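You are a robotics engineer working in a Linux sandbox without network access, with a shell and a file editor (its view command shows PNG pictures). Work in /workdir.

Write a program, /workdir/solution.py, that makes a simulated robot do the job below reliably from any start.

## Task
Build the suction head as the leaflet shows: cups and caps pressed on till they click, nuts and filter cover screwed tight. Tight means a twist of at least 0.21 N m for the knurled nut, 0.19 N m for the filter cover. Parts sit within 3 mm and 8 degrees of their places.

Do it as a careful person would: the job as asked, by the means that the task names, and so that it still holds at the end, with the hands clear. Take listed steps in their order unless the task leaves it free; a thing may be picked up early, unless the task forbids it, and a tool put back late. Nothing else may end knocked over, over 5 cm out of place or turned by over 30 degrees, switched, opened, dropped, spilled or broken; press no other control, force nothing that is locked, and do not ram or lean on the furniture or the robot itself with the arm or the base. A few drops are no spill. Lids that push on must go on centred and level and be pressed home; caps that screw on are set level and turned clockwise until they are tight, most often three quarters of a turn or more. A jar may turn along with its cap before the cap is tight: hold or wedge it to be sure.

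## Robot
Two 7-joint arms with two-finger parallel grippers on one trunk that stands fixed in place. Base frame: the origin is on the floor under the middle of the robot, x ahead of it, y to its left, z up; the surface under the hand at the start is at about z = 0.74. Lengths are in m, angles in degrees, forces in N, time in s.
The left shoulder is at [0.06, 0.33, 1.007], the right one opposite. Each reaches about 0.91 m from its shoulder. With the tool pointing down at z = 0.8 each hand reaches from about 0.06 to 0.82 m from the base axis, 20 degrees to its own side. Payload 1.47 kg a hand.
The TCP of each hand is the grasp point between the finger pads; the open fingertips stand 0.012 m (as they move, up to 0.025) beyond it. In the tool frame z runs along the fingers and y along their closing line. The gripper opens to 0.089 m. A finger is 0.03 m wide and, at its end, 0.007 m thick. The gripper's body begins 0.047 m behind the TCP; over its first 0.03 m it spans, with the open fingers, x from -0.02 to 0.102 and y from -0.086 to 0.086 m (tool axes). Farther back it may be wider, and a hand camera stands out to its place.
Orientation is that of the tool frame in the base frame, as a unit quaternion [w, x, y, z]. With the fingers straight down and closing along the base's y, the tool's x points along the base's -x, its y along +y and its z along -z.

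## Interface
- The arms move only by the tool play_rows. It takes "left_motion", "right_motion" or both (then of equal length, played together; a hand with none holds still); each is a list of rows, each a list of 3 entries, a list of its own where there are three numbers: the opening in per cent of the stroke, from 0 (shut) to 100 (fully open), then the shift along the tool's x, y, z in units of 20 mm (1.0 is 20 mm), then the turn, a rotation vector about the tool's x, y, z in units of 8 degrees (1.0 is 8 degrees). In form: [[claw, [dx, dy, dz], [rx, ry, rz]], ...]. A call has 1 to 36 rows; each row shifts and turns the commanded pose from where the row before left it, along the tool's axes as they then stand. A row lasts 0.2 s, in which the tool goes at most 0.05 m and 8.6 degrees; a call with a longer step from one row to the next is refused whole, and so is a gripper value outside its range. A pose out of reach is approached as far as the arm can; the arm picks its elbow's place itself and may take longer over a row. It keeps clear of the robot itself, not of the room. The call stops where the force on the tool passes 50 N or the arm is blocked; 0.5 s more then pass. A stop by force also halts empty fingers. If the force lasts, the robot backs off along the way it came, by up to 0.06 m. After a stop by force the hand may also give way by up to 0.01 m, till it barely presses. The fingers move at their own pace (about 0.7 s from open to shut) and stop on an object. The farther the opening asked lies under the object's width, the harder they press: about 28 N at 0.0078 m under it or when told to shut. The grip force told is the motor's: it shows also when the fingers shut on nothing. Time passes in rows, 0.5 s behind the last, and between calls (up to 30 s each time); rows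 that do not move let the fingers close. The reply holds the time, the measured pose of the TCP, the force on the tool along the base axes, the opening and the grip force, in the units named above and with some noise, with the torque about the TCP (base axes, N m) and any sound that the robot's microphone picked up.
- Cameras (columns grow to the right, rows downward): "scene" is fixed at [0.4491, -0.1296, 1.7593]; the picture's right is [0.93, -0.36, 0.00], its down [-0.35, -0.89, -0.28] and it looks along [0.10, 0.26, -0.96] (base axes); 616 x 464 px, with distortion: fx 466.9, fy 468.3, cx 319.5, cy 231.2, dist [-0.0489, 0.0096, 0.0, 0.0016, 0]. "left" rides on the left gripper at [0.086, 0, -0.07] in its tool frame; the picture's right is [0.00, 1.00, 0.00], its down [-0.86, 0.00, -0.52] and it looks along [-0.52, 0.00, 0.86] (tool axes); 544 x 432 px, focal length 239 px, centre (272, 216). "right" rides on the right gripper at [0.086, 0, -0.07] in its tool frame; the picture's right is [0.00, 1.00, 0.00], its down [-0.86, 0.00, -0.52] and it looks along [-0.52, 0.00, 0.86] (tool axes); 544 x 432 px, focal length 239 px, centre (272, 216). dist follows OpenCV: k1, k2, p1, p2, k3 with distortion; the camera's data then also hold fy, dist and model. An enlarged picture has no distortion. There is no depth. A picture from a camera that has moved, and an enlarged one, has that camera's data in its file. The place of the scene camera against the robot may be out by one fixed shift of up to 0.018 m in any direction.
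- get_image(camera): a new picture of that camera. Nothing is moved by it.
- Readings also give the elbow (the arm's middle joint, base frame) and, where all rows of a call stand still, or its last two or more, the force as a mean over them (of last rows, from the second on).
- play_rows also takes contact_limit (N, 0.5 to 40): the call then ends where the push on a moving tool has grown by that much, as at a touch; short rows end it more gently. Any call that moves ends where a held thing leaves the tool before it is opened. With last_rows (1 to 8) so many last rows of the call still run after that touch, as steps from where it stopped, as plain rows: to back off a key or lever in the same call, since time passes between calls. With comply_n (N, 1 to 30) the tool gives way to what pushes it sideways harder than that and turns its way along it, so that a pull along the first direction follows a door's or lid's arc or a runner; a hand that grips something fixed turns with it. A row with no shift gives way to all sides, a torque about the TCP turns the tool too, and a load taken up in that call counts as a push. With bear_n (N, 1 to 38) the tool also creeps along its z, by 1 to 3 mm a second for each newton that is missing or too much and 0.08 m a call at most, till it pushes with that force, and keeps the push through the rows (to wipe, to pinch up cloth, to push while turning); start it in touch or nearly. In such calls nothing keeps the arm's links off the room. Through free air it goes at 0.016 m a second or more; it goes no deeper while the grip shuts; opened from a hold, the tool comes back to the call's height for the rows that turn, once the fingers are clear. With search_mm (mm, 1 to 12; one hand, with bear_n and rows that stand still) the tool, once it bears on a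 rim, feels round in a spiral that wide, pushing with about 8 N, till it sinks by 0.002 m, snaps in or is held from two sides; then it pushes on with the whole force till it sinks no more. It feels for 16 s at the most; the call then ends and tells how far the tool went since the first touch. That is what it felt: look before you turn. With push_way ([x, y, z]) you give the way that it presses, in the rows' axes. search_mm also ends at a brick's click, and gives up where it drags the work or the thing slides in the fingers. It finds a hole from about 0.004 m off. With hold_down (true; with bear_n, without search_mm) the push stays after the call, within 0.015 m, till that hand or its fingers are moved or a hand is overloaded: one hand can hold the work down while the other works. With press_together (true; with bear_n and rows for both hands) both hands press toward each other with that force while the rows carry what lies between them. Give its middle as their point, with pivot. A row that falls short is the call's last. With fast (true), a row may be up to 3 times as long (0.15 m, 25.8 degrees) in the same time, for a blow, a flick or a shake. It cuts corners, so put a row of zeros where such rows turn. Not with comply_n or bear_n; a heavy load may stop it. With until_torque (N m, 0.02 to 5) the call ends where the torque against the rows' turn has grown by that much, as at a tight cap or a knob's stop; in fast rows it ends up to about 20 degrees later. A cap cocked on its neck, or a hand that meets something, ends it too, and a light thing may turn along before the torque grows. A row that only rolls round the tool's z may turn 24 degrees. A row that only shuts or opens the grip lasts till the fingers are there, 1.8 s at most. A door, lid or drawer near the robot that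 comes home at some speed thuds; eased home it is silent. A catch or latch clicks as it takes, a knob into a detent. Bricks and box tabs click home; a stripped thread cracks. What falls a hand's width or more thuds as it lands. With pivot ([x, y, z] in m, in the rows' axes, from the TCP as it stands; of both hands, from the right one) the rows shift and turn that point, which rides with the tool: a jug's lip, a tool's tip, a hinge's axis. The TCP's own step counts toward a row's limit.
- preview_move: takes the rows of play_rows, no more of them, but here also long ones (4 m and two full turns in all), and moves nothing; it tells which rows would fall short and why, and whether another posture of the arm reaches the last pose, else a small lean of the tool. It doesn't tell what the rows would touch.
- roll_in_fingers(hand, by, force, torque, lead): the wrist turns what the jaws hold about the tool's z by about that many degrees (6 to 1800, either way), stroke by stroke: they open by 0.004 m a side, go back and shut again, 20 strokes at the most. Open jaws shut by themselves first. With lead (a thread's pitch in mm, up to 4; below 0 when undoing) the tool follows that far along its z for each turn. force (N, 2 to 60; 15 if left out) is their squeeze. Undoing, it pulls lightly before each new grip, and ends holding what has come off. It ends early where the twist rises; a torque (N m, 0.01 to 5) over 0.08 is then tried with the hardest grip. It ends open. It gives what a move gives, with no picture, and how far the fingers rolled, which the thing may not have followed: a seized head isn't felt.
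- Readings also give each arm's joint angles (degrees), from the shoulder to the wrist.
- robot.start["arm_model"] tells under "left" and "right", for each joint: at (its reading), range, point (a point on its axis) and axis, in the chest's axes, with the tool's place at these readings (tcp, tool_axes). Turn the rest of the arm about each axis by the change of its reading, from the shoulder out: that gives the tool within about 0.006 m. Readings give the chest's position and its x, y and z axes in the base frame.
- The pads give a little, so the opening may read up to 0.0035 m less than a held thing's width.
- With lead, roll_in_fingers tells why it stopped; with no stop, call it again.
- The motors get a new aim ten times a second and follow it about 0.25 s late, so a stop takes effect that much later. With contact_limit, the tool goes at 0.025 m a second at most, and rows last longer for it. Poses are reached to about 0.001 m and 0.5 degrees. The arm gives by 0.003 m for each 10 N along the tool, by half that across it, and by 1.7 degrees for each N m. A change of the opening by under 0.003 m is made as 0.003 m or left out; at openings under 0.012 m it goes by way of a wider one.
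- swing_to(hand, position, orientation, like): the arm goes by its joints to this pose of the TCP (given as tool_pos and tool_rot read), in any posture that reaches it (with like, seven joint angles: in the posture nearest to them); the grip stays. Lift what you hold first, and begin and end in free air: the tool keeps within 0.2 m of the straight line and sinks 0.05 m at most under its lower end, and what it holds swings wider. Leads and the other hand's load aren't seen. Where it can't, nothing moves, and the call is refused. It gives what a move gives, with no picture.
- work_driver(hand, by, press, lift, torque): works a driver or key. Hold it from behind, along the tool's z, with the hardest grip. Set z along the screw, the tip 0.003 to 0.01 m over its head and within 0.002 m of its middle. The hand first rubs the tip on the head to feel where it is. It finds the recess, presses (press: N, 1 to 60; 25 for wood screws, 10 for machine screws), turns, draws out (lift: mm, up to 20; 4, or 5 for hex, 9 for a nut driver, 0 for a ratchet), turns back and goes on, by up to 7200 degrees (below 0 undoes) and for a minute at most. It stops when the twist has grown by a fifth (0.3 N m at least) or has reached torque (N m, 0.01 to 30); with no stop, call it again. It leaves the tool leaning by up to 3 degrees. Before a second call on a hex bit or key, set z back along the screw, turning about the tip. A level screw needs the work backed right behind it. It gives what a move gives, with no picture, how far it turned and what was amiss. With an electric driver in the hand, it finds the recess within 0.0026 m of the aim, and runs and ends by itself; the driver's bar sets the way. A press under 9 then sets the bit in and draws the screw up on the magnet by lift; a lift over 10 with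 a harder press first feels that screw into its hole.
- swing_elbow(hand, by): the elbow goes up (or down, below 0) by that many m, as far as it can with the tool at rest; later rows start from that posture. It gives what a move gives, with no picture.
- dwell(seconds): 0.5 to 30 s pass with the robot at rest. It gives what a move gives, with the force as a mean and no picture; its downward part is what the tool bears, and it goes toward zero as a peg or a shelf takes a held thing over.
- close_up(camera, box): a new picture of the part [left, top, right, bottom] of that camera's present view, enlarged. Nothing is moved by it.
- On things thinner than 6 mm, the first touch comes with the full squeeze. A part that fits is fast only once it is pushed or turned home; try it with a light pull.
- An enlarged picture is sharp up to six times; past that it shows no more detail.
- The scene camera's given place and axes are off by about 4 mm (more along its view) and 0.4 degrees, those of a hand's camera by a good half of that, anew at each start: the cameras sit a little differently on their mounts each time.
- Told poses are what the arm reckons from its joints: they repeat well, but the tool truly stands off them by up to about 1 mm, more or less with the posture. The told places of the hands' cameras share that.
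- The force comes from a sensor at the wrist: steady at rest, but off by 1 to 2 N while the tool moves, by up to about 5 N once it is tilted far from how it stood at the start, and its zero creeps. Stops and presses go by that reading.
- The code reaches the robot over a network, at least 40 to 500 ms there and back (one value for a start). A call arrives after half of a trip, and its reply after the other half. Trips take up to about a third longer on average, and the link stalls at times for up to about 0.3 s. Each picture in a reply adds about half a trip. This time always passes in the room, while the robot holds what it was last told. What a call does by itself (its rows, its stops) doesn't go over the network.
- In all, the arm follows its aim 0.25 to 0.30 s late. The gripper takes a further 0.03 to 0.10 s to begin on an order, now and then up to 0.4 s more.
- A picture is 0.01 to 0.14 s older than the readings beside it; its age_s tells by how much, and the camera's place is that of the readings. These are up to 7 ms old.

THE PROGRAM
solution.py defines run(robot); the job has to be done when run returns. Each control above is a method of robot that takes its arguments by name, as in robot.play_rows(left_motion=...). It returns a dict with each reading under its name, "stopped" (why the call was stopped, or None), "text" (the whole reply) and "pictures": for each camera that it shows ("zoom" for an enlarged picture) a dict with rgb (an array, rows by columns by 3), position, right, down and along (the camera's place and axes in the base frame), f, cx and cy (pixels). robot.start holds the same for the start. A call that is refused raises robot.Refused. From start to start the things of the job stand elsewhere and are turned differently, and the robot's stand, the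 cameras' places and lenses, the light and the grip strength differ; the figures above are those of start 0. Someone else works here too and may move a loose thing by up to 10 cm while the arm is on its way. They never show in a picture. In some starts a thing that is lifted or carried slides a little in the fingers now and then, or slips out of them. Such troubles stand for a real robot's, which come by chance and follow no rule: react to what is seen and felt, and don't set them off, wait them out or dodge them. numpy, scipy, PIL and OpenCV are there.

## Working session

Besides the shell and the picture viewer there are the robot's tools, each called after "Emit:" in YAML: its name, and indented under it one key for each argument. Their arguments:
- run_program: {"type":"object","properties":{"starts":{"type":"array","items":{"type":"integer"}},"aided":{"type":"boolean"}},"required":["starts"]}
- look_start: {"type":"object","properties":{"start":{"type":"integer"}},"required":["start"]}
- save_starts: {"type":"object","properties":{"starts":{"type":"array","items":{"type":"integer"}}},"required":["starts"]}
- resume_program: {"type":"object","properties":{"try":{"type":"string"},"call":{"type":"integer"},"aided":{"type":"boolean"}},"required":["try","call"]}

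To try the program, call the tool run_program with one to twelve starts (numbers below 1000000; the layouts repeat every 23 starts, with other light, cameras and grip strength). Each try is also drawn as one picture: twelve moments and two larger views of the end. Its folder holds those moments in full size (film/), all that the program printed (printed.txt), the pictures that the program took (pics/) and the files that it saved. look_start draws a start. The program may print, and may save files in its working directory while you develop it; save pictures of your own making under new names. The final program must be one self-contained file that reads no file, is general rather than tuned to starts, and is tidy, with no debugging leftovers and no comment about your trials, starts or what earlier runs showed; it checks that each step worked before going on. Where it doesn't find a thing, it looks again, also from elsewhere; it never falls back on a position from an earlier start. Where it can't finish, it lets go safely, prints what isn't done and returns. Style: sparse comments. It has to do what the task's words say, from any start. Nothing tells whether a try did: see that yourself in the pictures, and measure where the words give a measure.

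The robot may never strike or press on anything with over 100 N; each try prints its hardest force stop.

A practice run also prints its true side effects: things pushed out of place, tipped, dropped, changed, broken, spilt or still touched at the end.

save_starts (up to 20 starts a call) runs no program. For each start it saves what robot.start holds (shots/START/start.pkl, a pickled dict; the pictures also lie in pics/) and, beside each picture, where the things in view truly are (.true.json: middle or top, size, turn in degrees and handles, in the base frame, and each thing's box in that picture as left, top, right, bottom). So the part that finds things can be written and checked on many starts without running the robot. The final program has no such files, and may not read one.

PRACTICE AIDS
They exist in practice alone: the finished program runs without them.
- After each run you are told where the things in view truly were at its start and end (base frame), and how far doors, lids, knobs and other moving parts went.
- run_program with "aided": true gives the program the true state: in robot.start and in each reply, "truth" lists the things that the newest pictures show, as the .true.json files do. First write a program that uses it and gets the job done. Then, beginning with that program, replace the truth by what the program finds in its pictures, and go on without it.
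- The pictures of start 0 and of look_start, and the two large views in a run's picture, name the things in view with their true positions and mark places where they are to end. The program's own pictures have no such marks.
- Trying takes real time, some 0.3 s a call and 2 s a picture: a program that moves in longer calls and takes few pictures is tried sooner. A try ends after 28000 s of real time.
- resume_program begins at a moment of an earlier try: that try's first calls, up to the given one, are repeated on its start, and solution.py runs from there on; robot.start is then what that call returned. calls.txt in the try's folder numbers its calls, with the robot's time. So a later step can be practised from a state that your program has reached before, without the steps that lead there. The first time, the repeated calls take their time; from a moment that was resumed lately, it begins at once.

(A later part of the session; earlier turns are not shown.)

```bash
cd /workdir && cat src/c_arm.py src/d_plan.py
```

```text
# ---------------------------------------------------------------- moving

class Chain:
    """Kinematics of one arm."""

    def __init__(self, start, side):
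        model = start['arm_model'][side]
        axes, chest = np.array(start['chest axes']).T, np.array(start['chest position'])
        self.sign = 1 if side == 'left' else -1
        self.shoulder = chest + axes @ (0.06, 0.33 * self.sign, 0)
        self.zero, self.limits = np.array(model['at']), np.array(model['range'])
        self.pivots = np.array(model['point']) @ axes.T + chest
        self.axes = np.array(model['axis']) @ axes.T
        self.axes /= norm(self.axes)[:, None]
        self.tcp = axes @ model['tcp'] + chest
        self.tool = Rotation.from_matrix(axes @ np.array(model['tool_axes']).T).as_matrix()

    def forward(self, q):
        turns = Rotation.from_rotvec(self.axes * np.radians(q - self.zero)[:, None]).as_matrix()
        R, t, pivots, axes = np.eye(3), np.zeros(3), [], []
        for turn, pivot, axis in zip(turns, self.pivots, self.axes):
            pivots.append(R @ pivot + t)
            axes.append(R @ axis)
            R, t = R @ turn, t + R @ (pivot - turn @ pivot)
        return R @ self.tcp + t, R @ self.tool, np.array(pivots), np.array(axes)

    def stretch(self, p, R):
        """Distance from the shoulder to the wrist; the straight arm spans 0.649."""
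        d = p - 0.269 * R[:, 2] - self.shoulder
        along = d @ R[:, 2]
        return np.hypot(along, norm(d - along * R[:, 2]) - 0.076)

    def solve(self, p, R, seed=None):
        """Joint angles with the elbow up and away from all limits, or None."""
        if seed is None:
            seed = np.array([-self.sign * bearing(p - 0.269 * R[:, 2] - self.shoulder), 20, 0, 90, 0, 70, 0])
            _, now, _, axes = self.forward(seed)
            seed[6] = bearing(now.T @ R[:, 0]) * np.sign(axes[6] @ now[:, 2])
        q, free = np.array(seed, float), [0, 1, 3, 4, 5, 6]
        for _ in range(40):
            at, now, pivots, axes = self.forward(q)
            error = np.r_[p - at, 0.3 * Rotation.from_matrix(R @ now.T).as_rotvec()]
            if norm(error) < 2e-4:
                q[6] = (q[6] + 180) % 360 - 180
                inside = (q > self.limits[:, 0] + 6).all() and (q < self.limits[:, 1] - 6).all()
                return q if inside and q[3] > 33 and abs(q[4]) < 110 else None
            J = np.vstack([np.cross(axes, at - pivots).T, 0.3 * axes.T])[:, free]
            step = np.degrees(J.T @ np.linalg.solve(J @ J.T + 1e-4 * np.eye(6), error))
            q[free] += step * min(1, 25 / np.abs(step).max())
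        return None


@lru_cache(maxsize=64)
def hand_shape(gap):
    """Points on the fingers, and on the rest of the hand, in the tool frame."""
    y, across = gap / 2, np.linspace(-0.015, 0.015, 5)
    finger = [grid(across, (y, y + 0.007), (FINGERTIP, 0.018)),
              grid(across, (y, y + 0.007, y + 0.0135), (0.011,)),
              grid(across, (y, y + 0.0135), (0.003, -0.005))]
    finger += [grid(across * 1.3, (y + out,), (z,)) for out, z in
               ((0.012, -0.009), (0.022, -0.011), (0.03, -0.02), (0.038, -0.03), (0.045, -0.04), (0.05, -0.048))]
    finger = np.vstack(finger)
    rest = [grid(np.linspace(-0.025, 0.025, 5), np.linspace(-0.053, 0.053, 9), (-0.042,)),
            grid((-0.031, 0.031), np.linspace(-0.053, 0.053, 7), (-0.07, -0.1)),
            grid((-0.058,), (-0.025, 0, 0.025), (-0.08, -0.1, -0.123)),
            [(x, side, z) for side in (-0.012, 0.012) for x, z in
             ((0.098, -0.065), (0.11, -0.085), (0.085, -0.075), (0.072, -0.085), (0.055, -0.105))],
            revolve([(0.042, -0.125), (0.042, -0.15), (0.042, -0.18), (0.055, -0.22), (0.06, -0.27)], 12)]
    return np.vstack([finger, finger * (1, -1, 1)]), np.vstack(rest)


class Link:
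    """The robot, its latest readings and the number of clicks heard so far."""

    def __init__(self, robot):
        self.robot, self.readings, self.clicks = robot, robot.start, 0

    def call(self, control, **arguments):
        reply = getattr(self.robot, control)(**arguments)
        if 'left_tool_pos' in reply:
            self.readings = reply
        heard = ' '.join(line for line in reply['text'].splitlines() if 'heard' in line)
        self.clicks += 'snap' in heard or 'click' in heard
        return reply


class Arm:
    def __init__(self, link, side):
        self.link, self.side = link, side
        self.chain = Chain(link.robot.start, side)
        self.camera = Camera()
        self.aim = self.pose
        self.opening = STROKE
        self.load = None        # the held part, in the tool frame
        self.plate = None       # the plate as this arm's own readings place it
        self.parked = False

    def read(self, name):
        return np.array(self.link.readings[f'{self.side}_{name}'], float)

    @property
    def pose(self):
        w, x, y, z = self.read('tool_rot')
        return self.read('tool_pos'), Rotation.from_quat([x, y, z, w]).as_matrix()

    @property
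    def gap(self):
        return float(self.read('finger_gap'))

    @property
    def holding(self):
        return self.gap > 0.008 and self.read('finger_force') > 1.5

    def check_load(self):
        if self.load is not None and not self.holding:
            name, self.load = self.load.kind.name, None
            raise Retry(f'the {name} slipped out of the fingers')

    def play(self, steps, **options):
        claw = float(np.clip(100 * self.opening / STROKE, 0, 100))
        rows = [[claw, (np.asarray(shift) / 0.02).tolist(), (np.degrees(turn) / 8).tolist()] for shift, turn in steps]
        return self.link.call('play_rows', **{f'{self.side}_motion': rows}, **options)

    def move(self, p, R=None, step=0.025, **options):
        """A straight move; tells whether it ran to its end."""
        p0, R0 = self.aim
        R = R0 if R is None else R
        turn = Rotation.from_matrix(R0.T @ R).as_rotvec()
        n = int(np.clip(np.ceil(max(norm(p - p0) / step, np.degrees(norm(turn)) / 7)), 1, 36))
        frames = [R0 @ Rotation.from_rotvec(turn * i / n).as_matrix() for i in range(n)]
        reply = self.play([(frame.T @ (p - p0) / n, turn / n) for frame in frames], **options)
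        self.aim = self.pose if reply['stopped'] else (np.array(p), R)
        self.check_load()
        return not reply['stopped']

    def go(self, p, R=None):
        """A move through free air that makes sure it arrives."""
        R = self.aim[1] if R is None else R
        for _ in range(3):
            if not self.move(p, R):
                raise Retry('the arm met something on its way')
            at, now = self.pose
            if norm(at - p) < 0.0025 and angle_between(now, R) < 1.2:
                return
            self.aim = at, now
        if norm(at - p) > 0.004:
            raise Retry('the arm falls short of its aim')

    def lift(self, by):
        self.move(self.aim[0] + by * UP)
        if norm(self.pose[0] - self.aim[0]) > 0.0025:
            self.aim = self.pose

    def feel(self, p, limit=4.0, step=0.003):
        """Moves toward p till it gets there (True) or something is truly in the way."""
        for again in range(5):
            before = self.pose[0]
            if self.move(p, step=step, contact_limit=limit):
                return True
            if again and norm(self.pose[0] - before) < 0.0008:
                break
            step = 0.002
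        return False

    def grip(self, opening):
        self.opening = opening
        self.play([(np.zeros(3), np.zeros(3))])

    def bear(self, force, rows=6, **options):
        down = self.pose[1].T @ -UP
        self.play([(np.zeros(3), np.zeros(3))] * rows, bear_n=force, push_way=down.tolist(), **options)
        self.aim = self.pose
        self.check_load()

    def swing(self, p, R, q):
        x, y, z, w = Rotation.from_matrix(R).as_quat()
        reply = self.link.call('swing_to', hand=self.side, position=p.tolist(), orientation=[w, x, y, z],
                               like=q.tolist())
        self.aim = self.pose if reply['stopped'] else (np.array(p), R)
        self.parked = False
        self.check_load()
        if reply['stopped']:
            raise Retry('the arm met something on its way')

    def roll(self, **arguments):
        reply = self.link.call('roll_in_fingers', hand=self.side, **arguments)
        self.aim, self.opening = self.pose, self.gap
        return abs(reply.get('fingers rolled', 0)), 'twist' in reply['text']

    def look(self, point=None, zoom=2.0):
        """The whole picture, or an enlarged one around a point."""
        self.link.call('dwell', seconds=0.5)
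        p, R = self.pose
        if point is None:
            picture = self.link.call('get_image', camera=self.side)['pictures'][self.side]
        else:
            d = (R.T @ (point - p) - CAMERA) @ CAMERA_AXES
            size = np.array([544, 432])
            half = size / 2 / zoom
            middle = np.clip(size / 2 + 239 * d[:2] / max(d[2], 0.01), half, size - half)
            box = np.clip([middle - half, middle + half], 0, size).ravel().tolist()
            picture = self.link.call('close_up', camera=self.side, box=box)['pictures']['zoom']
        return View(picture, self.camera, (p, R), self.gap)


# ---------------------------------------------------------------- planning

YAWS = range(0, 360, 15)
HOVER = 0.06
MARGIN = 0.006      # beside each finger, when they are open round a part


@dataclass
class Seat:
    kind: Kind
    xy: np.ndarray          # on the plate
    home: float             # height of the part's underside when it is fitted
    rests: float            # where it gets to without being pressed or turned
    rim: float              # where it would stop if it missed
    over: float             # top of what it has to pass over

    def part(self, plate, bottom=None):
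        bottom = self.home if bottom is None else bottom
        return Part(self.kind, plate.at(self.xy, bottom + self.kind.height / 2), plate.frame)


SEATS = (
    [Seat(BAR, STUDS.mean(0), 0.778, 0.778, PIN_TIP, PIN_TIP)]
    + [Seat(NUT, xy, 0.794, 0.7996, PIN_TIP, PIN_TIP) for xy in STUDS]
    + [Seat(CAP, xy, 0.783, 0.785, NIPPLE_TIP, NIPPLE_TIP) for xy in NIPPLES[:2]]
    + [Seat(RING, xy, 0.783, 0.783, NIPPLE_TIP, NIPPLE_TIP) for xy in NIPPLES[2:]]
    + [Seat(CUP, xy, 0.795, 0.798, NIPPLE_TIP, NIPPLE_TIP) for xy in NIPPLES[2:]]
    + [Seat(FILTER, PIN, 0.787, 0.787, PIN_TIP, PIN_TIP),
       Seat(COVER, PIN, 0.7785, 0.7845, 0.787, 0.821)])


@dataclass
class Pose:
    arm: Arm
    p: np.ndarray
    R: np.ndarray
    cost: float = 0.0
    gap: float = 0.0
    part: Part = None       # the part where it is taken or put
    load: Part = None       # the same part in the tool frame
    carry: np.ndarray = None    # a tool orientation in which the load is the way up that it is to be put


class Bench:
    """What is known to stand on the table."""

    def __init__(self):
        self.plate = self.leaflet = None
        self.loose, self.fitted, self.overviews = [], [], []
        self.unconfirmed = []   # parts that a closer look did not show

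    def missing(self):
        known = [part.kind for part in self.loose + self.fitted]
        return [kind for kind in KINDS if known.count(kind) < kind.count]

    def in_sight(self, view, part):
        others = [other.points() for other in self.loose + self.fitted if other is not part]
        solids = others + ([self.plate.block()] if part.bottom < TABLE + 0.01 else [])
        hidden = view.fingers() | view.cover(solids, 0.002)
        return not view.sample(hidden, part.points(), True).any()

    def update(self, view, kinds=KINDS):
        """Brings the loose parts in line with a view; returns those that it shows."""
        found = find_parts(view, kinds, self.plate, self.leaflet, self.fitted)
        sharp = [part for part in self.loose if part.kind in kinds and view.scale(part.centre) < 0.001]
        gone = [part for part in sharp if self.in_sight(view, part)]
        shown = []
        for new in sorted(found, key=lambda part: part.doubt):
            near = [old for old in self.loose if norm(old.centre - new.centre) < 0.45 * (old.kind.width + new.kind.width)]
            old = min(near, key=lambda part: part.doubt, default=None)
            if old in shown or old and old.kind is not new.kind and old.doubt < new.doubt:
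                continue
            if view.scale(new.centre) > 0.0005:
                if sum(part.kind is new.kind and norm(part.centre - new.centre) < 0.015 for part in self.unconfirmed) > 2:
                    continue
                if old and old.kind is new.kind and new.doubt > 1.5 * old.doubt \
                        and norm(old.centre - new.centre) < 2 * new.doubt + 0.001:
                    new = old
            self.loose = [part for part in self.loose if part not in near] + [new]
            shown.append(new)
        self.loose = [part for part in self.loose if part in shown or part not in gone]
        return shown

    def obstacles(self, without=None):
        posts = [post for part in self.loose + self.fitted if part is not without for post in part.posts()]
        for marks, radius, top in ((NIPPLES, 0.005, NIPPLE_TIP), (NIPPLES, 0.0098, 0.783), (STUDS, 0.004, PIN_TIP),
                                   ([PIN], 0.004, PIN_TIP), ([PIN], 0.018, 0.787),
                                   ([(0, PLATE_LOW[1])], 0.02, 0.76)):
            posts += [(x, y, radius, top) for x, y, _ in self.plate.at(marks, 0)]
        return np.array(posts)

    def distances(self, points, posts):
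        """From a set of points to the plate, the leaflet and each post near by."""
        low, high = points.min(0), points.max(0)
        posts = posts[((posts[:, :2] > low[:2] - 0.05) & (posts[:, :2] < high[:2] + 0.05)).all(1)]
        beside = np.maximum(norm(points[:, None, :2] - posts[:, :2]) - posts[:, 2], 0)
        to_posts = np.hypot(beside, np.maximum(points[:, 2:] - posts[:, 3], 0)).min(0)
        to_plate = np.hypot(self.plate.outside(points), np.maximum(points[:, 2] - PLATE_TOP, 0)).min()
        to_leaflet = self.leaflet.distance(points).min() - 0.003 if self.leaflet else 1.0
        return np.r_[to_posts, to_plate, to_leaflet]

    def crowding(self, pose, posts):
        """A cost for how close the hand comes to things; infinite where it would touch."""
        fingers, rest = (pose.p + points @ pose.R.T for points in hand_shape(round(pose.gap, 3)))
        room = np.r_[self.distances(fingers, posts), self.distances(rest, posts) - 0.006]
        if room.min() < 0.0012 or rest[:, 2].min() < TABLE + 0.01:
            return np.inf
        return 3 * (np.clip(1 - room / 0.012, 0, 1) ** 2).sum()

    def is_table(self, xy):
        ring = np.array([*xy, TABLE]) + revolve([(0.07, 0)], 16)
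        return np.any([view.sample(view.tint[1] < 0.2, ring) for view in self.overviews], axis=0).mean() > 0.8


def grasp_pose(arm, part, yaw, lean, turn=0, side_lean=0, shift=0.0, margin=MARGIN):
    """Fingers round a resting part, which is to be put down after leaning `turn` degrees more."""
    level, way = facing(yaw, lean), facing(yaw)[:, 0]
    R = Rotation.from_rotvec(way * np.radians(side_lean)).as_matrix() @ level if side_lean else level
    gap = min(np.ptp(part.points() @ level[:, 1]) + 2 * margin, STROKE)
    tips = grid((-0.015, 0.015), (-gap / 2 - 0.007, gap / 2 + 0.007), (FINGERTIP,))
    p = part.centre - R @ (-0.012 * np.clip(lean / 45, -1, 1), 0, FINGERTIP) + shift * way
    p[2] = part.bottom + (0.0018 if part.lying or side_lean else part.kind.hold_at) - (tips @ R[2]).min()
    carry = facing(yaw, lean + turn)
    if turn:
        up = (carry @ R.T)[2]
        spare = ((p + tips @ R.T) @ up).min() - (part.points() @ up).min()
        p += up * (0.0025 - spare)
        if part.lying:
            beyond = (part.centre - p) @ R[:, 2] - FINGERTIP - 0.002
            p -= up * max(beyond, 0) / abs(R[:, 2] @ up)
    load = Part(part.kind, R.T @ (part.centre - p), level.T @ part.frame)
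    return Pose(arm, p, R, abs(lean) / 10 + abs(side_lean) / 3, gap, part, load, carry)


class Planner:
    def __init__(self, bench, arms):
        self.bench, self.arms = bench, arms
        self.barred = []

    def bar(self, pose):
        self.barred.append((pose.arm.side, pose.p, pose.R))

    def ranked(self, poses, without=None, sight=False):
        """Those of the poses that are clear and in reach, from above too; the best first."""
        posts = self.bench.obstacles(without)
        rated = []
        for pose in poses:
            arm = pose.arm
            stretch = max(arm.chain.stretch(pose.p + rise * UP, pose.R) for rise in (0, HOVER))
            if stretch > 0.648 or any(side == arm.side and norm(p - pose.p) < 0.02 and angle_between(R, pose.R) < 20
                                      for side, p, R in self.barred):
                continue
            p, R = arm.aim
            there = norm(p - pose.p - HOVER * UP) < 0.03 and angle_between(R, pose.R) < 7
            pose.cost += self.bench.crowding(pose, posts) + max(stretch - 0.62, 0) * 50 + max(0.25 - stretch, 0) * 20 \
                + angle_between(R, pose.R) / 400 + 0.3 * arm.parked - 0.5 * there
            if sight and pose.cost < np.inf:
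                ray = np.linspace(pose.part.centre, pose.p + HOVER * UP + pose.R @ CAMERA, 16)[1:9]
                pose.cost += 2 * np.clip(1 - self.bench.distances(ray, posts).min() / pose.part.kind.width, 0, 1)
            if pose.cost < np.inf:
                rated.append(pose)
        for pose in sorted(rated, key=lambda pose: pose.cost):
            low = pose.arm.chain.solve(pose.p, pose.R)
            high = None if low is None else pose.arm.chain.solve(pose.p + HOVER * UP, pose.R, low)
            if high is not None and np.abs(high - low).max() < 35:
                yield pose

    def best(self, poses, **options):
        return next(self.ranked(poses, **options), None)

    @staticmethod
    def square_yaws(part):
        """Tool yaws at which the fingers close across the part."""
        if part.kind is BAR or part.lying:
            yaw = bearing(part.frame[:, 0 if part.kind is BAR else 2])
            return [yaw, yaw + 180]
        return YAWS

    def seat_pose(self, arm, load, carry, seat):
        goal = seat.part(arm.plate)
        if seat.kind is BAR:
            yaw = arm.plate.yaw - bearing(carry @ load.frame[:, 0])
            yaws = [yaw, yaw + 180]
        else:
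            yaws = YAWS
        gap = np.ptp(load.points()[:, 1]) + 0.01
        frames = [about('z', yaw) @ carry for yaw in yaws]
        return self.best(Pose(arm, goal.centre - R @ load.centre, R, 0, gap, goal, load, carry) for R in frames)

    def grasp_to_fit(self, part, seat):
        """A grasp from which the part can go straight onto its seat."""
        found = []
        for leans in ((0,),) if part.kind.screws else ((0,), (6, -6), (12, -12), (18,)):
            if any(cost < abs(leans[0]) / 10 + 1 for cost, _ in found):
                break
            for arm, lean in itertools.product(self.arms, leans):
                grasp = self.best((grasp_pose(arm, part, yaw, lean) for yaw in self.square_yaws(part)),
                                  without=part, sight=True)
                place = grasp and self.seat_pose(arm, grasp.load, grasp.carry, seat)
                if place:
                    found.append((grasp.cost + place.cost, grasp))
        return min(found, key=lambda entry: entry[0])[1] if found else None

    def grasp_to_turn(self, part):
        """A grasp from which a quarter turn stands the part up, or lays an upturned one down."""
        poses = []
        for arm, yaw in itertools.product(self.arms, self.square_yaws(part)):
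            for lean, turn in ((60, -90), (53, -90), (-30, 90), (-37, 90)):
                pose = grasp_pose(arm, part, yaw, lean, turn)
                pose.cost = 1.0 * (turn > 0) + 0.5 * (lean in (53, -37))
                if not (part.lying and part.kind.sided) or (pose.carry @ pose.load.frame)[2, 2] > 0.5:
                    poses.append(pose)
        return self.best(poses, without=part, sight=True)

    def grasp_to_shift(self, part):
        """Any grasp that gets the part to a better place: also off its middle, askew or end to end."""
        yaws = [(yaw, 0) for yaw in self.square_yaws(part)]
        shifts, side_leans = ((0, 0), (0.005, 0.6), (-0.005, 0.6), (0.01, 1.8), (-0.01, 1.8)), (0,)
        if part.kind is BAR:
            shifts, side_leans = [(s, 30 * abs(s)) for s in (0, 0.02, -0.02, 0.038, -0.038)], (0, -7, 7, -13, 13)
        elif part.lying:
            yaws = [(yaw + skew, cost) for yaw, _ in yaws
                    for skew, cost in ((0, 0), (90, 1), (15, 1.5), (-15, 1.5), (30, 3), (-30, 3), (78, 3), (102, 3))]
        poses = []
        for arm, (yaw, skew_cost), lean in itertools.product(self.arms, yaws, (0, 10, -10, 20, -20, 30, -30, 38, 46, 54)):
            if arm.chain.stretch(part.centre, facing(yaw, lean)) > 0.75:
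                continue
            for (shift, shift_cost), side_lean in itertools.product(shifts, side_leans):
                if part.kind is BAR or shift * lean <= 0 or abs(shift) + abs(lean) / 3750 < 0.0135:
                    pose = grasp_pose(arm, part, yaw, lean, 0, side_lean, shift, 0.0045)
                    pose.cost += skew_cost + shift_cost
                    poses.append(pose)
        return self.best(poses, without=part, sight=True)

    def grasp_onward(self, part, seat):
        return self.grasp_to_fit(part, seat) if part.ready else self.grasp_to_turn(part)

    def spots(self, start, seat):
        """Free places on the table, handy to the seat; the best first."""
        goal = self.bench.plate.at(seat.xy, TABLE)
        helper = min(self.arms, key=lambda arm: norm(arm.chain.shoulder - goal))
        posts = self.bench.obstacles()
        rated = []
        for spot in grid(np.arange(0.3, 0.7, 0.025), np.arange(-0.5, 0.51, 0.025), (TABLE,)):
            reach = norm((spot - helper.chain.shoulder)[:2])
            room = min((norm(posts[:, :2] - spot[:2]) - posts[:, 2]).min(), self.bench.plate.outside(spot) - 0.02)
            if 0.33 < reach < 0.66 and room > (0.075 if seat.kind is BAR else 0.04):
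                rated.append((norm(spot - start) + norm(spot - goal) + 2 * abs(reach - 0.5) - 8 * min(room, 0.1), spot))
        chosen = []
        for _, spot in sorted(rated, key=lambda entry: entry[0]):
            if all(norm(spot - other) > 0.045 for other in chosen) and self.bench.is_table(spot[:2]):
                chosen.append(spot)
                yield spot

    def table_pose(self, arm, load, carry, seat, start):
        """Where to put a held part down so that the next step is possible."""
        gap = min(np.ptp(load.points()[:, 1]) + 2 * MARGIN, STROKE)
        fingers = hand_shape(round(gap, 3))[0]
        options = []
        for spot in itertools.islice(self.spots(start, seat), 10):
            poses = []
            for yaw in range(0, 360, 30):
                R = about('z', yaw) @ carry
                p = spot - R @ load.centre
                p[2] = TABLE - min((load.points() @ R[2]).min(), (fingers @ R[2]).min())
                poses.append(Pose(arm, p, R, 0, gap, load.moved(p, R), load, carry))
            for pose in itertools.islice(self.ranked(poses), 12 if poses[0].part.lying else 2):
                onward = self.grasp_onward(pose.part, seat)
                pose.cost += onward.cost if onward else 100
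                options.append(pose)
                if pose.cost < 2:
                    return pose
        return min(options, key=lambda pose: pose.cost, default=None)
```

```bash
cd /workdir && cat src/e_job.py src/z_dev.py mk.sh lg.sh
```

```text
# ---------------------------------------------------------------- the job

TIGHT = {NUT: 0.21, COVER: 0.19}    # N m
PITCH = {NUT: 1.0, COVER: 2.0}      # mm


class Job:
    def __init__(self, robot):
        self.link = Link(robot)
        self.arms = [Arm(self.link, side) for side in ('left', 'right')]
        self.bench = Bench()
        self.planner = Planner(self.bench, self.arms)
        self.todo = list(SEATS)
        self.searches = self.setbacks = 0

    # Getting about

    def headroom(self, arm, path):
        shape = np.vstack([*hand_shape(round(max(arm.gap, arm.opening), 2))] + ([arm.load.points()] if arm.load else []))
        posts = self.bench.obstacles() if self.bench.plate else None
        room = np.inf
        for q in path:
            p, R = arm.chain.forward(q)[:2]
            points = p + shape @ R.T
            low = points[:, 2].min()
            room = min(room, low - 0.86 if posts is None else min(low - TABLE - 0.01, self.bench.distances(points, posts).min()))
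        return room

    def travel(self, arm, p, R):
        """Takes the hand to a pose in free air, rising on the way as far as needed."""
        p0, R0 = arm.pose
        if norm(p - p0) < 0.03 and angle_between(R, R0) < 8:
            return arm.go(p, R)
        for level in min(p0[2], p[2]) + np.array([0, 0.02, 0.04, 0.06, 0.09, 0.12, 0.16, 0.2]):
            start, end = (at + max(level - at[2], 0) * UP for at in (p0, p))
            q0, q1 = arm.read('joint angles'), arm.chain.solve(end, R)
            if level > p0[2]:
                q0 = arm.chain.solve(start, R0, q0)
            if q0 is None or q1 is None or self.headroom(arm, np.linspace(q0, q1, 25)[1:-1]) < 0.018:
                continue
            if level > p0[2]:
                arm.go(start)
            try:
                arm.swing(end, R, q1)
            except self.link.robot.Refused:
                continue
            return arm.go(p, R) if level > p[2] else None
        self.retreat(arm)
        p0, R0 = arm.pose
        q = arm.chain.solve(p + 0.03 * UP, R)
        try:
            if q is not None and self.headroom(arm, np.linspace(arm.read('joint angles'), q, 25)[1:-1]) > 0.012:
                arm.swing(p + 0.03 * UP, R, q)
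                return arm.go(p, R)
        except self.link.robot.Refused:
            pass
        self.planner.bar(Pose(arm, p - HOVER * UP, R))
        raise Retry('no clear way leads there')

    def retreat(self, arm):
        """Up and toward the shoulder, where the arm is free to swing."""
        p, R = arm.pose
        arm.aim = p, R
        out = (p - arm.chain.shoulder) * (1, 1, 0)
        arm.move(p + np.clip(0.9 - p[2], 0, 0.06) * UP)
        arm.move(p - out * max(1 - 0.55 / norm(out), 0) + max(0.98 - p[2], 0) * UP)
        arm.aim = arm.pose

    def park(self, arm):
        if not arm.parked:
            self.travel(arm, np.array([0.3, 0.6 * arm.chain.sign, 1.02]), facing(180))
            arm.parked = True

    def use(self, arm):
        for other in self.arms:
            if other is not arm:
                self.park(other)

    def gaze(self, arm, point, turn, distance, zoom):
        """A view of a point, with the camera turned by `turn` from the far side of the hand."""
        out = point - arm.chain.shoulder
        for tilt in range(0, 50, 6):
            R = about('z', bearing(out)) @ about('y', -tilt) @ facing(180 + turn)
            p = point - R @ (0.02, 0, distance)
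            if arm.chain.stretch(p, R) < 0.635 and arm.chain.solve(p, R) is not None \
                    and self.bench.crowding(Pose(arm, p, R, gap=STROKE), self.bench.obstacles()) < 0.01:
                self.use(arm)
                self.travel(arm, p, R)
                return arm.look(point if zoom > 1 else None, zoom)
        return None

    # Finding things

    def overview(self, arm, shift=(0, 0)):
        self.use(arm)
        if arm.opening < STROKE:
            arm.grip(STROKE)
        views = []
        for x, lean in ((0.46, 14), (0.68, 31)):
            self.travel(arm, np.array([x + shift[0], (0.2 + shift[1]) * arm.chain.sign, 1.02]), facing(180, lean))
            views.append(arm.look())
        if arm.camera.wood is None:
            arm.camera.wood = views[0].table_colour()
        return views

    def calibrate(self, arm):
        sightings = []
        for turn, y in ((-135, 1), (-81, -1), (-27, 1), (27, -1), (81, 1), (135, -1), (45, 0), (-45, 0), (0, 0)):
            view = self.gaze(arm, self.bench.plate.at((0, 0.06 * y), NIPPLE_TIP), turn, 0.11, 1.8)
            bores = find_bores(view, self.bench.plate) if view else []
            if len(bores) >= 2:
                sightings.append((view, bores))
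            if len(sightings) >= (6 if y else 4):
                mount, plate, error = calibrate(sightings, self.bench.plate)
                if error < 0.7:
                    arm.camera.mount, arm.camera.slack = mount, 0.0015
                    arm.plate = self.bench.plate = plate
                    return
        raise GiveUp('the nipples of the plate cannot be made out')

    def get_bearings(self):
        views = []
        for shift in ((0, 0), (0.03, -0.12), (-0.04, 0.12)):
            for arm in self.arms:
                views += self.overview(arm, shift)
            self.bench.plate = find_plate(views)
            if self.bench.plate:
                break
        else:
            raise GiveUp('the plate is not to be found')
        self.bench.overviews = views
        self.bench.leaflet = find_leaflet(views, self.bench.plate)
        for arm in self.arms[::-1]:
            self.calibrate(arm)
        for view in views:
            view.remount(view.camera.mount)
        self.bench.leaflet = find_leaflet(views, self.bench.plate)
        for view in views:
            self.bench.update(view)

    def search(self, wanted):
        """Looks over the table, from new places each time, till nothing is missing."""
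        self.searches += 1
        shift = ((0, 0), (0.03, -0.1), (-0.04, 0.12))[self.searches % 3]
        arms = sorted(self.arms, key=lambda arm: arm.parked)
        for arm in arms:
            for view in self.overview(arm, shift):
                self.bench.update(view)
            if not self.bench.missing():
                return
        if wanted not in self.bench.missing():
            return
        places = [self.bench.plate.at((0, y), PLATE_TOP) for y in (0.07, -0.1)]
        for point in places + list(grid((0.42, 0.75), (0.4, 0.13, -0.13, -0.4), (TABLE,))):
            arm = min(self.arms, key=lambda arm: norm(arm.chain.shoulder - point))
            view = self.gaze(arm, point, (0, 80, -80)[self.searches % 3], 0.17, 1)
            if view:
                self.bench.update(view)
            if wanted not in self.bench.missing():
                return

    # Handling

    def choose(self, seat):
        """The next grasp toward filling the seat, and whether it leads straight there."""
        goal = self.bench.plate.at(seat.xy, TABLE)
        parts = sorted((part for part in self.bench.loose if part.kind is seat.kind),
                       key=lambda part: (not part.ready, norm(part.centre - goal)))
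        options = []
        for part in parts:
            grasp = self.planner.grasp_onward(part, seat)
            if grasp and grasp.cost < 3.5:
                return grasp, part.ready
            if grasp:
                options.append((grasp.cost, grasp, part.ready))
        for part in parts:
            grasp = self.planner.grasp_to_shift(part)
            if grasp:
                options.append((grasp.cost + 1.5, grasp, False))
        return min(options, key=lambda option: option[0], default=(0, None, False))[1:]

    def approach(self, seat):
        """Hovers over a part till a fresh look agrees with the planned grasp."""
        checked = None
        for _ in range(10):
            grasp, direct = self.choose(seat)
            if grasp is None:
                self.planner.barred.clear()
                self.bench.unconfirmed.clear()
                self.search(seat.kind)
                raise Retry(f'no {seat.kind.name} was found where it can be taken')
            arm, hover = grasp.arm, grasp.p + HOVER * UP
            if grasp.part is checked and norm(arm.aim[0] - hover) < 0.02 and angle_between(arm.aim[1], grasp.R) < 15:
                return grasp, direct
            self.use(arm)
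            if arm.opening < STROKE:
                arm.grip(STROKE)
            self.travel(arm, hover, grasp.R)
            shown = self.bench.update(arm.look(grasp.part.centre, 1.5 if seat.kind is BAR else 2))
            checked = next((part for part in shown if part.kind is seat.kind
                            and norm(part.centre - grasp.part.centre) < 0.02), None)
            if checked is None:
                print(f'The {seat.kind.name} is not where it was; looking again.')
                self.bench.loose = [part for part in self.bench.loose if part is not grasp.part]
                self.bench.unconfirmed.append(grasp.part)
                self.planner.bar(grasp)
                arm.lift(0.08)
                self.bench.update(arm.look())
                if self.bench.missing():
                    self.search(seat.kind)
        raise Retry(f'the {seat.kind.name} cannot be made out from close by')

    def take(self, grasp):
        arm, part = grasp.arm, grasp.part
        arm.opening = grasp.gap
        arm.go(grasp.p + (part.points()[:, 2].max() - part.bottom + 0.008) * UP, grasp.R)
        arm.grip(grasp.gap)
        self.bench.loose.remove(part)
        if not arm.feel(grasp.p, 5, 0.004) and arm.pose[0][2] > grasp.p[2] + 0.002:
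            arm.lift(HOVER)
            raise Retry(f'the fingers met something on their way down to the {part.kind.name}')
        arm.grip(0.026 if part.kind is CUP else 0)
        least = 0.02 if part.kind is CUP else min(part.kind.width, part.kind.height) - 0.004
        if not (arm.holding and least < arm.gap < np.ptp(grasp.load.points()[:, 1]) + 0.003):
            arm.grip(grasp.gap)
            arm.lift(HOVER)
            raise Retry(f'the fingers did not close on the {part.kind.name}')
        arm.load = replace(grasp.load, centre=part.seen_from(*arm.pose).centre * (1, 0, 1))
        arm.lift(HOVER)

    def has_slid(self, arm):
        kind, (p, R) = arm.load.kind, arm.pose
        view = arm.look(p + R @ arm.load.centre, 1.3 if kind is BAR else 2)
        note('held', arm, view)
        if kind in (RING, COVER):
            return False
        lookalikes = [part.points() for part in self.bench.loose + self.bench.fitted if part.kind is kind]
        slide = slide_in_fingers(view, arm.load, lookalikes + (arm.plate.pins() if kind in (NUT, FILTER) else []))
        L('  slide %s %.1f' % (kind.name, slide * 1e3))
        return abs(slide) > 0.0025

    def let_go(self, arm, gap):
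        arm.load = None
        arm.grip(gap)
        arm.lift(HOVER)

    def put_down(self, arm, carry, seat):
        pose = self.planner.table_pose(arm, arm.load, carry, seat, arm.pose[0] * (1, 1, 0) + TABLE * UP)
        if pose is None:
            raise GiveUp('there is no free place to put a part down')
        self.travel(arm, pose.p + HOVER * UP, pose.R)
        arm.go(pose.p + 0.01 * UP)
        arm.feel(pose.p - 0.006 * UP, 3.5, 0.002)
        part = arm.load.moved(*arm.pose)
        self.bench.loose.append(replace(part, centre=part.centre + (TABLE - part.bottom) * UP, doubt=0.01))
        self.let_go(arm, pose.gap)

    # Fitting

    def is_on(self, pose, seat, bottom):
        """Whether a look from above shows the part on its seat."""
        part = seat.part(pose.arm.plate, bottom)
        view = pose.arm.look(part.centre, 1.5 if seat.kind is BAR else 3)
        note('seated', pose.arm, view, part)
        L('  share %s %.2f' % (seat.kind.name, share_seen(view, part)))
        return share_seen(view, part) > 0.6

    def insert(self, pose, seat):
        """Lowers the held part onto its seat as far as it goes by itself."""
        arm = pose.arm

        def level(bottom):
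            return pose.p + (bottom - seat.home) * UP

        def entered():
            return arm.pose[0][2] < level(seat.rests + min(0.004, 0.6 * (seat.rim - seat.rests)))[2]

        self.travel(arm, level(max(seat.over + 0.022, seat.home + 0.045)), pose.R)
        if self.setbacks < 3 and self.has_slid(arm):
            raise Retry(f'the {seat.kind.name} has slid in the fingers')
        arm.go(level(seat.over + 0.005))
        arm.feel(level(seat.rests - 0.0025), 4, 0.003)
        if not entered():
            print(f'The {seat.kind.name} has not found its seat; feeling for it.')
            arm.bear(9, search_mm=5)
            if not entered():
                arm.feel(np.append(arm.pose[0][:2], level(seat.rests - 0.0025)[2]), 6, 0.002)
        if not entered():
            arm.lift(HOVER)
            raise Retry(f'the {seat.kind.name} does not go onto its seat')

    def regain(self, pose, seat):
        """Takes hold of a part again that has slipped out and landed on its seat."""
        arm = pose.arm
        arm.grip(pose.gap)
        self.travel(arm, pose.p + HOVER * UP, pose.R)
        if not self.is_on(pose, seat, seat.rests):
            return False
        if arm.feel(pose.p + (seat.rests - seat.home) * UP):
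            arm.grip(0)
        return arm.holding

    def push_home(self, arm, lowest, clicks, most):
        """Pushes down in steps till the click or that force, giving way to the sides."""
        rest, start = arm.read('ft_force'), arm.aim[0]
        for _ in range(24):
            force = arm.read('ft_force') - rest
            if self.link.clicks > clicks or force[2] > most or arm.pose[0][2] < lowest:
                break
            arm.move(arm.aim[0] + np.append(np.clip(force[:2] * 0.00015, -0.001, 0.001), -0.0025))
        arm.move(np.append(start[:2], max(arm.pose[0][2], arm.aim[0][2])))

    def press(self, pose, seat, clicks):
        """Presses the part on in the grip and then, if need be, from above; tells whether it clicked."""
        arm = pose.arm
        arm.grip(0)
        self.push_home(arm, pose.p[2] - 0.008, clicks, 22)
        self.let_go(arm, pose.gap)
        for most in (26, 32, 36):
            if self.link.clicks > clicks or not self.is_on(pose, seat, seat.rests):
                break
            arm.grip(0.022 if seat.kind is CUP else 0.0)
            lean = np.sign(np.round(pose.R[2, 0], 2))
            top = arm.plate.at(seat.xy, seat.home + seat.kind.height) - pose.R @ (-0.012 * lean, 0, FINGERTIP)
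            arm.go(top + 0.018 * UP)
            arm.feel(top - 0.001 * UP, 4, 0.002)
            self.push_home(arm, top[2] - 0.005, clicks, most)
            arm.lift(0.02)
            arm.grip(pose.gap)
            arm.go(pose.p + HOVER * UP)
        return self.link.clicks > clicks

    def twist(self, arm, goal):
        """Turns on with a full grip in small steps; gives the largest torque that was held."""
        q = arm.read('joint angles')
        _, R, _, axes = arm.chain.forward(q)
        back = (np.clip(q[6], -135, 135) - q[6]) * np.sign(axes[6] @ R[:, 2])
        arm.move(arm.aim[0], arm.aim[1] @ about('z', back))
        rest = arm.read('torque')[2]
        arm.grip(0)
        torque = most = 0.0
        for _ in range(12):
            arm.move(arm.aim[0], arm.aim[1] @ about('z', max(0.3, 4 * (goal - torque))))
            torque = arm.read('torque')[2] - rest
            most = max(most, torque)
            if most >= goal:
                break
        return most

    def screw(self, pose, seat):
        """Turns the part down its thread; tells whether it is tight."""
        arm, kind = pose.arm, seat.kind
        needed = 360 * (seat.rests - seat.home) * 1000 / PITCH[kind]
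        turned, tight = 0.0, False
        while turned < needed + 1500 and not tight:
            by, rose = arm.roll(by=float(np.clip(needed + 200 - turned, 300, 1800)), torque=TIGHT[kind] + 0.05,
                                lead=PITCH[kind], force=15 if turned < needed + 400 else 25)
            turned += max(by, 100)
            if not arm.holding and arm.pose[0][2] < pose.p[2] - 0.001:
                arm.move(np.append(arm.aim[0][:2], pose.p[2] + 0.001))
            if rose or turned > needed + 150:
                torque = self.twist(arm, TIGHT[kind] + 0.06)
                tight = torque > 1.15 * TIGHT[kind]
                L('  turned %.0f torque %.3f' % (turned, torque))
                arm.grip(pose.gap + 0.004)
        if tight and turned < 0.6 * needed:
            tight = False
            arm.roll(by=-min(turned + 720, 1800), lead=-PITCH[kind], force=40)
            if arm.holding:
                arm.load = pose.load
                arm.grip(0)
                arm.lift(HOVER)
                raise Retry(f'the {kind.name} went on askew')
        arm.lift(HOVER)
        return tight

    def fit(self, grasp, seat):
        """Puts the held part on its seat and fastens it; tells whether it is fast."""
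        arm = grasp.arm
        pose = self.planner.seat_pose(arm, arm.load, grasp.carry, seat)
        if pose is None:
            raise Retry(f'the {seat.kind.name} is not held so that it can be fitted')
        clicks = self.link.clicks
        try:
            self.insert(pose, seat)
        except Retry:
            if arm.load or not self.regain(pose, seat):
                raise
        arm.load, fast = None, True
        if seat.kind.screws:
            fast = self.screw(pose, seat)
        elif seat.kind in (CAP, CUP):
            fast = self.press(pose, seat, clicks)
        else:
            self.let_go(arm, pose.gap)
        if not self.is_on(pose, seat, seat.home if fast else seat.rests):
            L('  NOT ON')
            if not (fast and seat.rests > seat.home):
                raise Retry(f'the {seat.kind.name} is not on its seat')
        self.bench.fitted.append(seat.part(arm.plate))
        return fast

    def fill(self, seat):
        self.setbacks = 0
        self.planner.barred.clear()
        for _ in range(24):
            grasp = None
            try:
                grasp, direct = self.approach(seat)
                self.take(grasp)
                if direct:
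                    return self.fit(grasp, seat)
                self.put_down(grasp.arm, grasp.carry, seat)
            except Retry as setback:
                print(f'Setback: {setback}.')
                self.setbacks += 1
                if self.setbacks > 7:
                    break
                self.recover(grasp, seat)
        raise GiveUp(f'the {seat.kind.name} could not be fitted')

    def recover(self, grasp, seat):
        try:
            if grasp and grasp.arm.load:
                return self.put_down(grasp.arm, grasp.carry, seat)
            if grasp:
                grasp.arm.grip(STROKE)
                grasp.arm.lift(max(0.92 - grasp.arm.pose[0][2], 0.02))
                self.bench.update(grasp.arm.look())
                if self.bench.missing():
                    self.search(seat.kind)
        except Retry as setback:
            print(f'Setback: {setback}.')

    def build(self):
        self.get_bearings()
        if self.bench.missing():
            self.search(None)
        while self.todo:
            if not self.fill(self.todo[0]):
                raise GiveUp(f'the {self.todo[0].kind.name} is on its seat but not fast')
            print(f'Fitted: {self.todo.pop(0).kind.name}.')

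    def clear_off(self):
        for arm in self.arms:
            try:
                if arm.load:
                    self.put_down(arm, arm.pose[1], self.todo[0])
                self.park(arm)
            except (Retry, GiveUp, self.link.robot.Refused) as trouble:
                print(f'The {arm.side} hand stays where it is: {trouble}.')


def run(robot):
    job = Job(robot)
    try:
        job.build()
    except (GiveUp, Retry, robot.Refused) as trouble:
        print(f'Stopping: {trouble}.')
    job.clear_off()
    if job.todo:
        print('Not done: ' + ', '.join(seat.kind.name for seat in job.todo) + '.')
    else:
        print('The suction head is built.')


# ---- development logging
import pickle, traceback, builtins, re, time as _time
np.set_printoptions(precision=4, suppress=True, linewidth=200)
_log = open('log.txt', 'w'); _rec = []; _state = {'pic': 2}
def L(*a): builtins.print(*a, file=_log, flush=True)
def print(*a):
    L('##', *a)
    if not str(a[0]).startswith('Fitted'): builtins.print('[%d]' % _state.get('n', 0), *a)
def note(tag, arm, view, part=None):
    _rec.append((tag, view.number, arm.side, arm.load and (arm.load.kind.name, arm.load.centre, arm.load.frame), part and (part.kind.name, part.centre, part.frame)))
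_call = Link.call
def _logged(self, control, **k):
    _state['n'] = _state.get('n', 0) + 1
    try: r = _call(self, control, **k)
    except Exception as e:
        L(_state['n'], control, 'REFUSED', e); raise
    h = k.get('hand') or k.get('camera') or ('left' if 'left_motion' in k else 'right')
    who = '<'.join(f.name for f in traceback.extract_stack()[-2:-6:-1])
    if 'left_tool_pos' in r:
        ex = [l[:110] for l in r['text'].split('\n') if not re.match(r'(time_s|left_|right_|chest|.* joints allow)', l)]
        L(_state['n'], 't%.0f' % r['time_s'], h[0], who, np.array(r[h + '_tool_pos']), 'F', r[h + '_ft_force'], 'Tz', r[h + '_torque'][2], 'g', r[h + '_finger_gap'], r[h + '_finger_force'],
          np.round(r[h + '_joint angles']).astype(int).tolist() if control != 'play_rows' else '', ex or '')
    else:
        _state['pic'] += 1; L(_state['n'], h[0], who, 'pic', _state['pic'])
    return r
Link.call = _logged
_vi = View.__init__
def _vinit(self, picture, camera, tool, gap):
    _vi(self, picture, camera, tool, gap); self.number = _state['pic']
    _rec.append(('view', self.number, 'left' if camera is _state['job'].arms[0].camera else 'right', tool, gap))
View.__init__ = _vinit
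def _desc(p): return '%s %s up%.1f d%.1f' % (p.kind.name.split()[-1], p.centre, p.frame[2, 2], p.doubt * 1e3)
_up = Bench.update
def _update(self, view, *a, **k):
    s = _up(self, view, *a, **k); L('  seen in', view.number, '; '.join(map(_desc, s)), 'missing', [k.name for k in self.missing()]); return s
Bench.update = _update
_ch = Job.choose
def _choose(self, seat):
    t = _time.process_time(); g, d = _ch(self, seat)
    L('  plan', g and (g.arm.side, _desc(g.part), g.p, 'toolz', g.R[:, 2].round(2), 'cost %.1f' % g.cost), d, '%.1fs' % (_time.process_time() - t)); return g, d
Job.choose = _choose
_ji = Job.__init__
def _jinit(self, robot): _state['job'] = self; _ji(self, robot)
Job.__init__ = _jinit
_run = run
def run(robot):
    try: _run(robot)
    except Exception: L(traceback.format_exc()); builtins.print(traceback.format_exc()[-900:])
    j = _state['job']
    pickle.dump(dict(rec=_rec, cams={a.side: (a.camera.mount, a.camera.wood, a.plate and (a.plate.xy, a.plate.yaw)) for a in j.arms}, leaflet=j.bench.leaflet and j.bench.leaflet.ends), open('rec.pkl', 'wb'))
    for a in j.arms: L(a.side, a.camera.mount, a.plate)
cd /workdir; cat src/a_head.py src/b_vision.py src/c_arm.py src/d_plan.py src/e_job.py > core.py
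if [ "$1" = final ]; then grep -vE '^\s*(note|L)\(' core.py > solution.py; else cat core.py src/z_dev.py $1 > solution.py; fi; python -c "import ast;ast.parse(open('solution.py').read())"
# usage: lg.sh run start from to
awk -v a=$3 -v b=$4 '/^[0-9]+ /{n=$1} n>=a&&n<=b' /workdir/runs/$(printf %03d $1)_start$2/log.txt | sed -e 's/stopped in row \([0-9]*\) ([a-z]* hand): the force on the tool changed.*/CONTACT r\1/' -e 's/<fill<build//; s/<fit<fill//; s/<fill//; s/<build//;s/play<//; s/  */ /g' | cut -c1-${5:-170}
```

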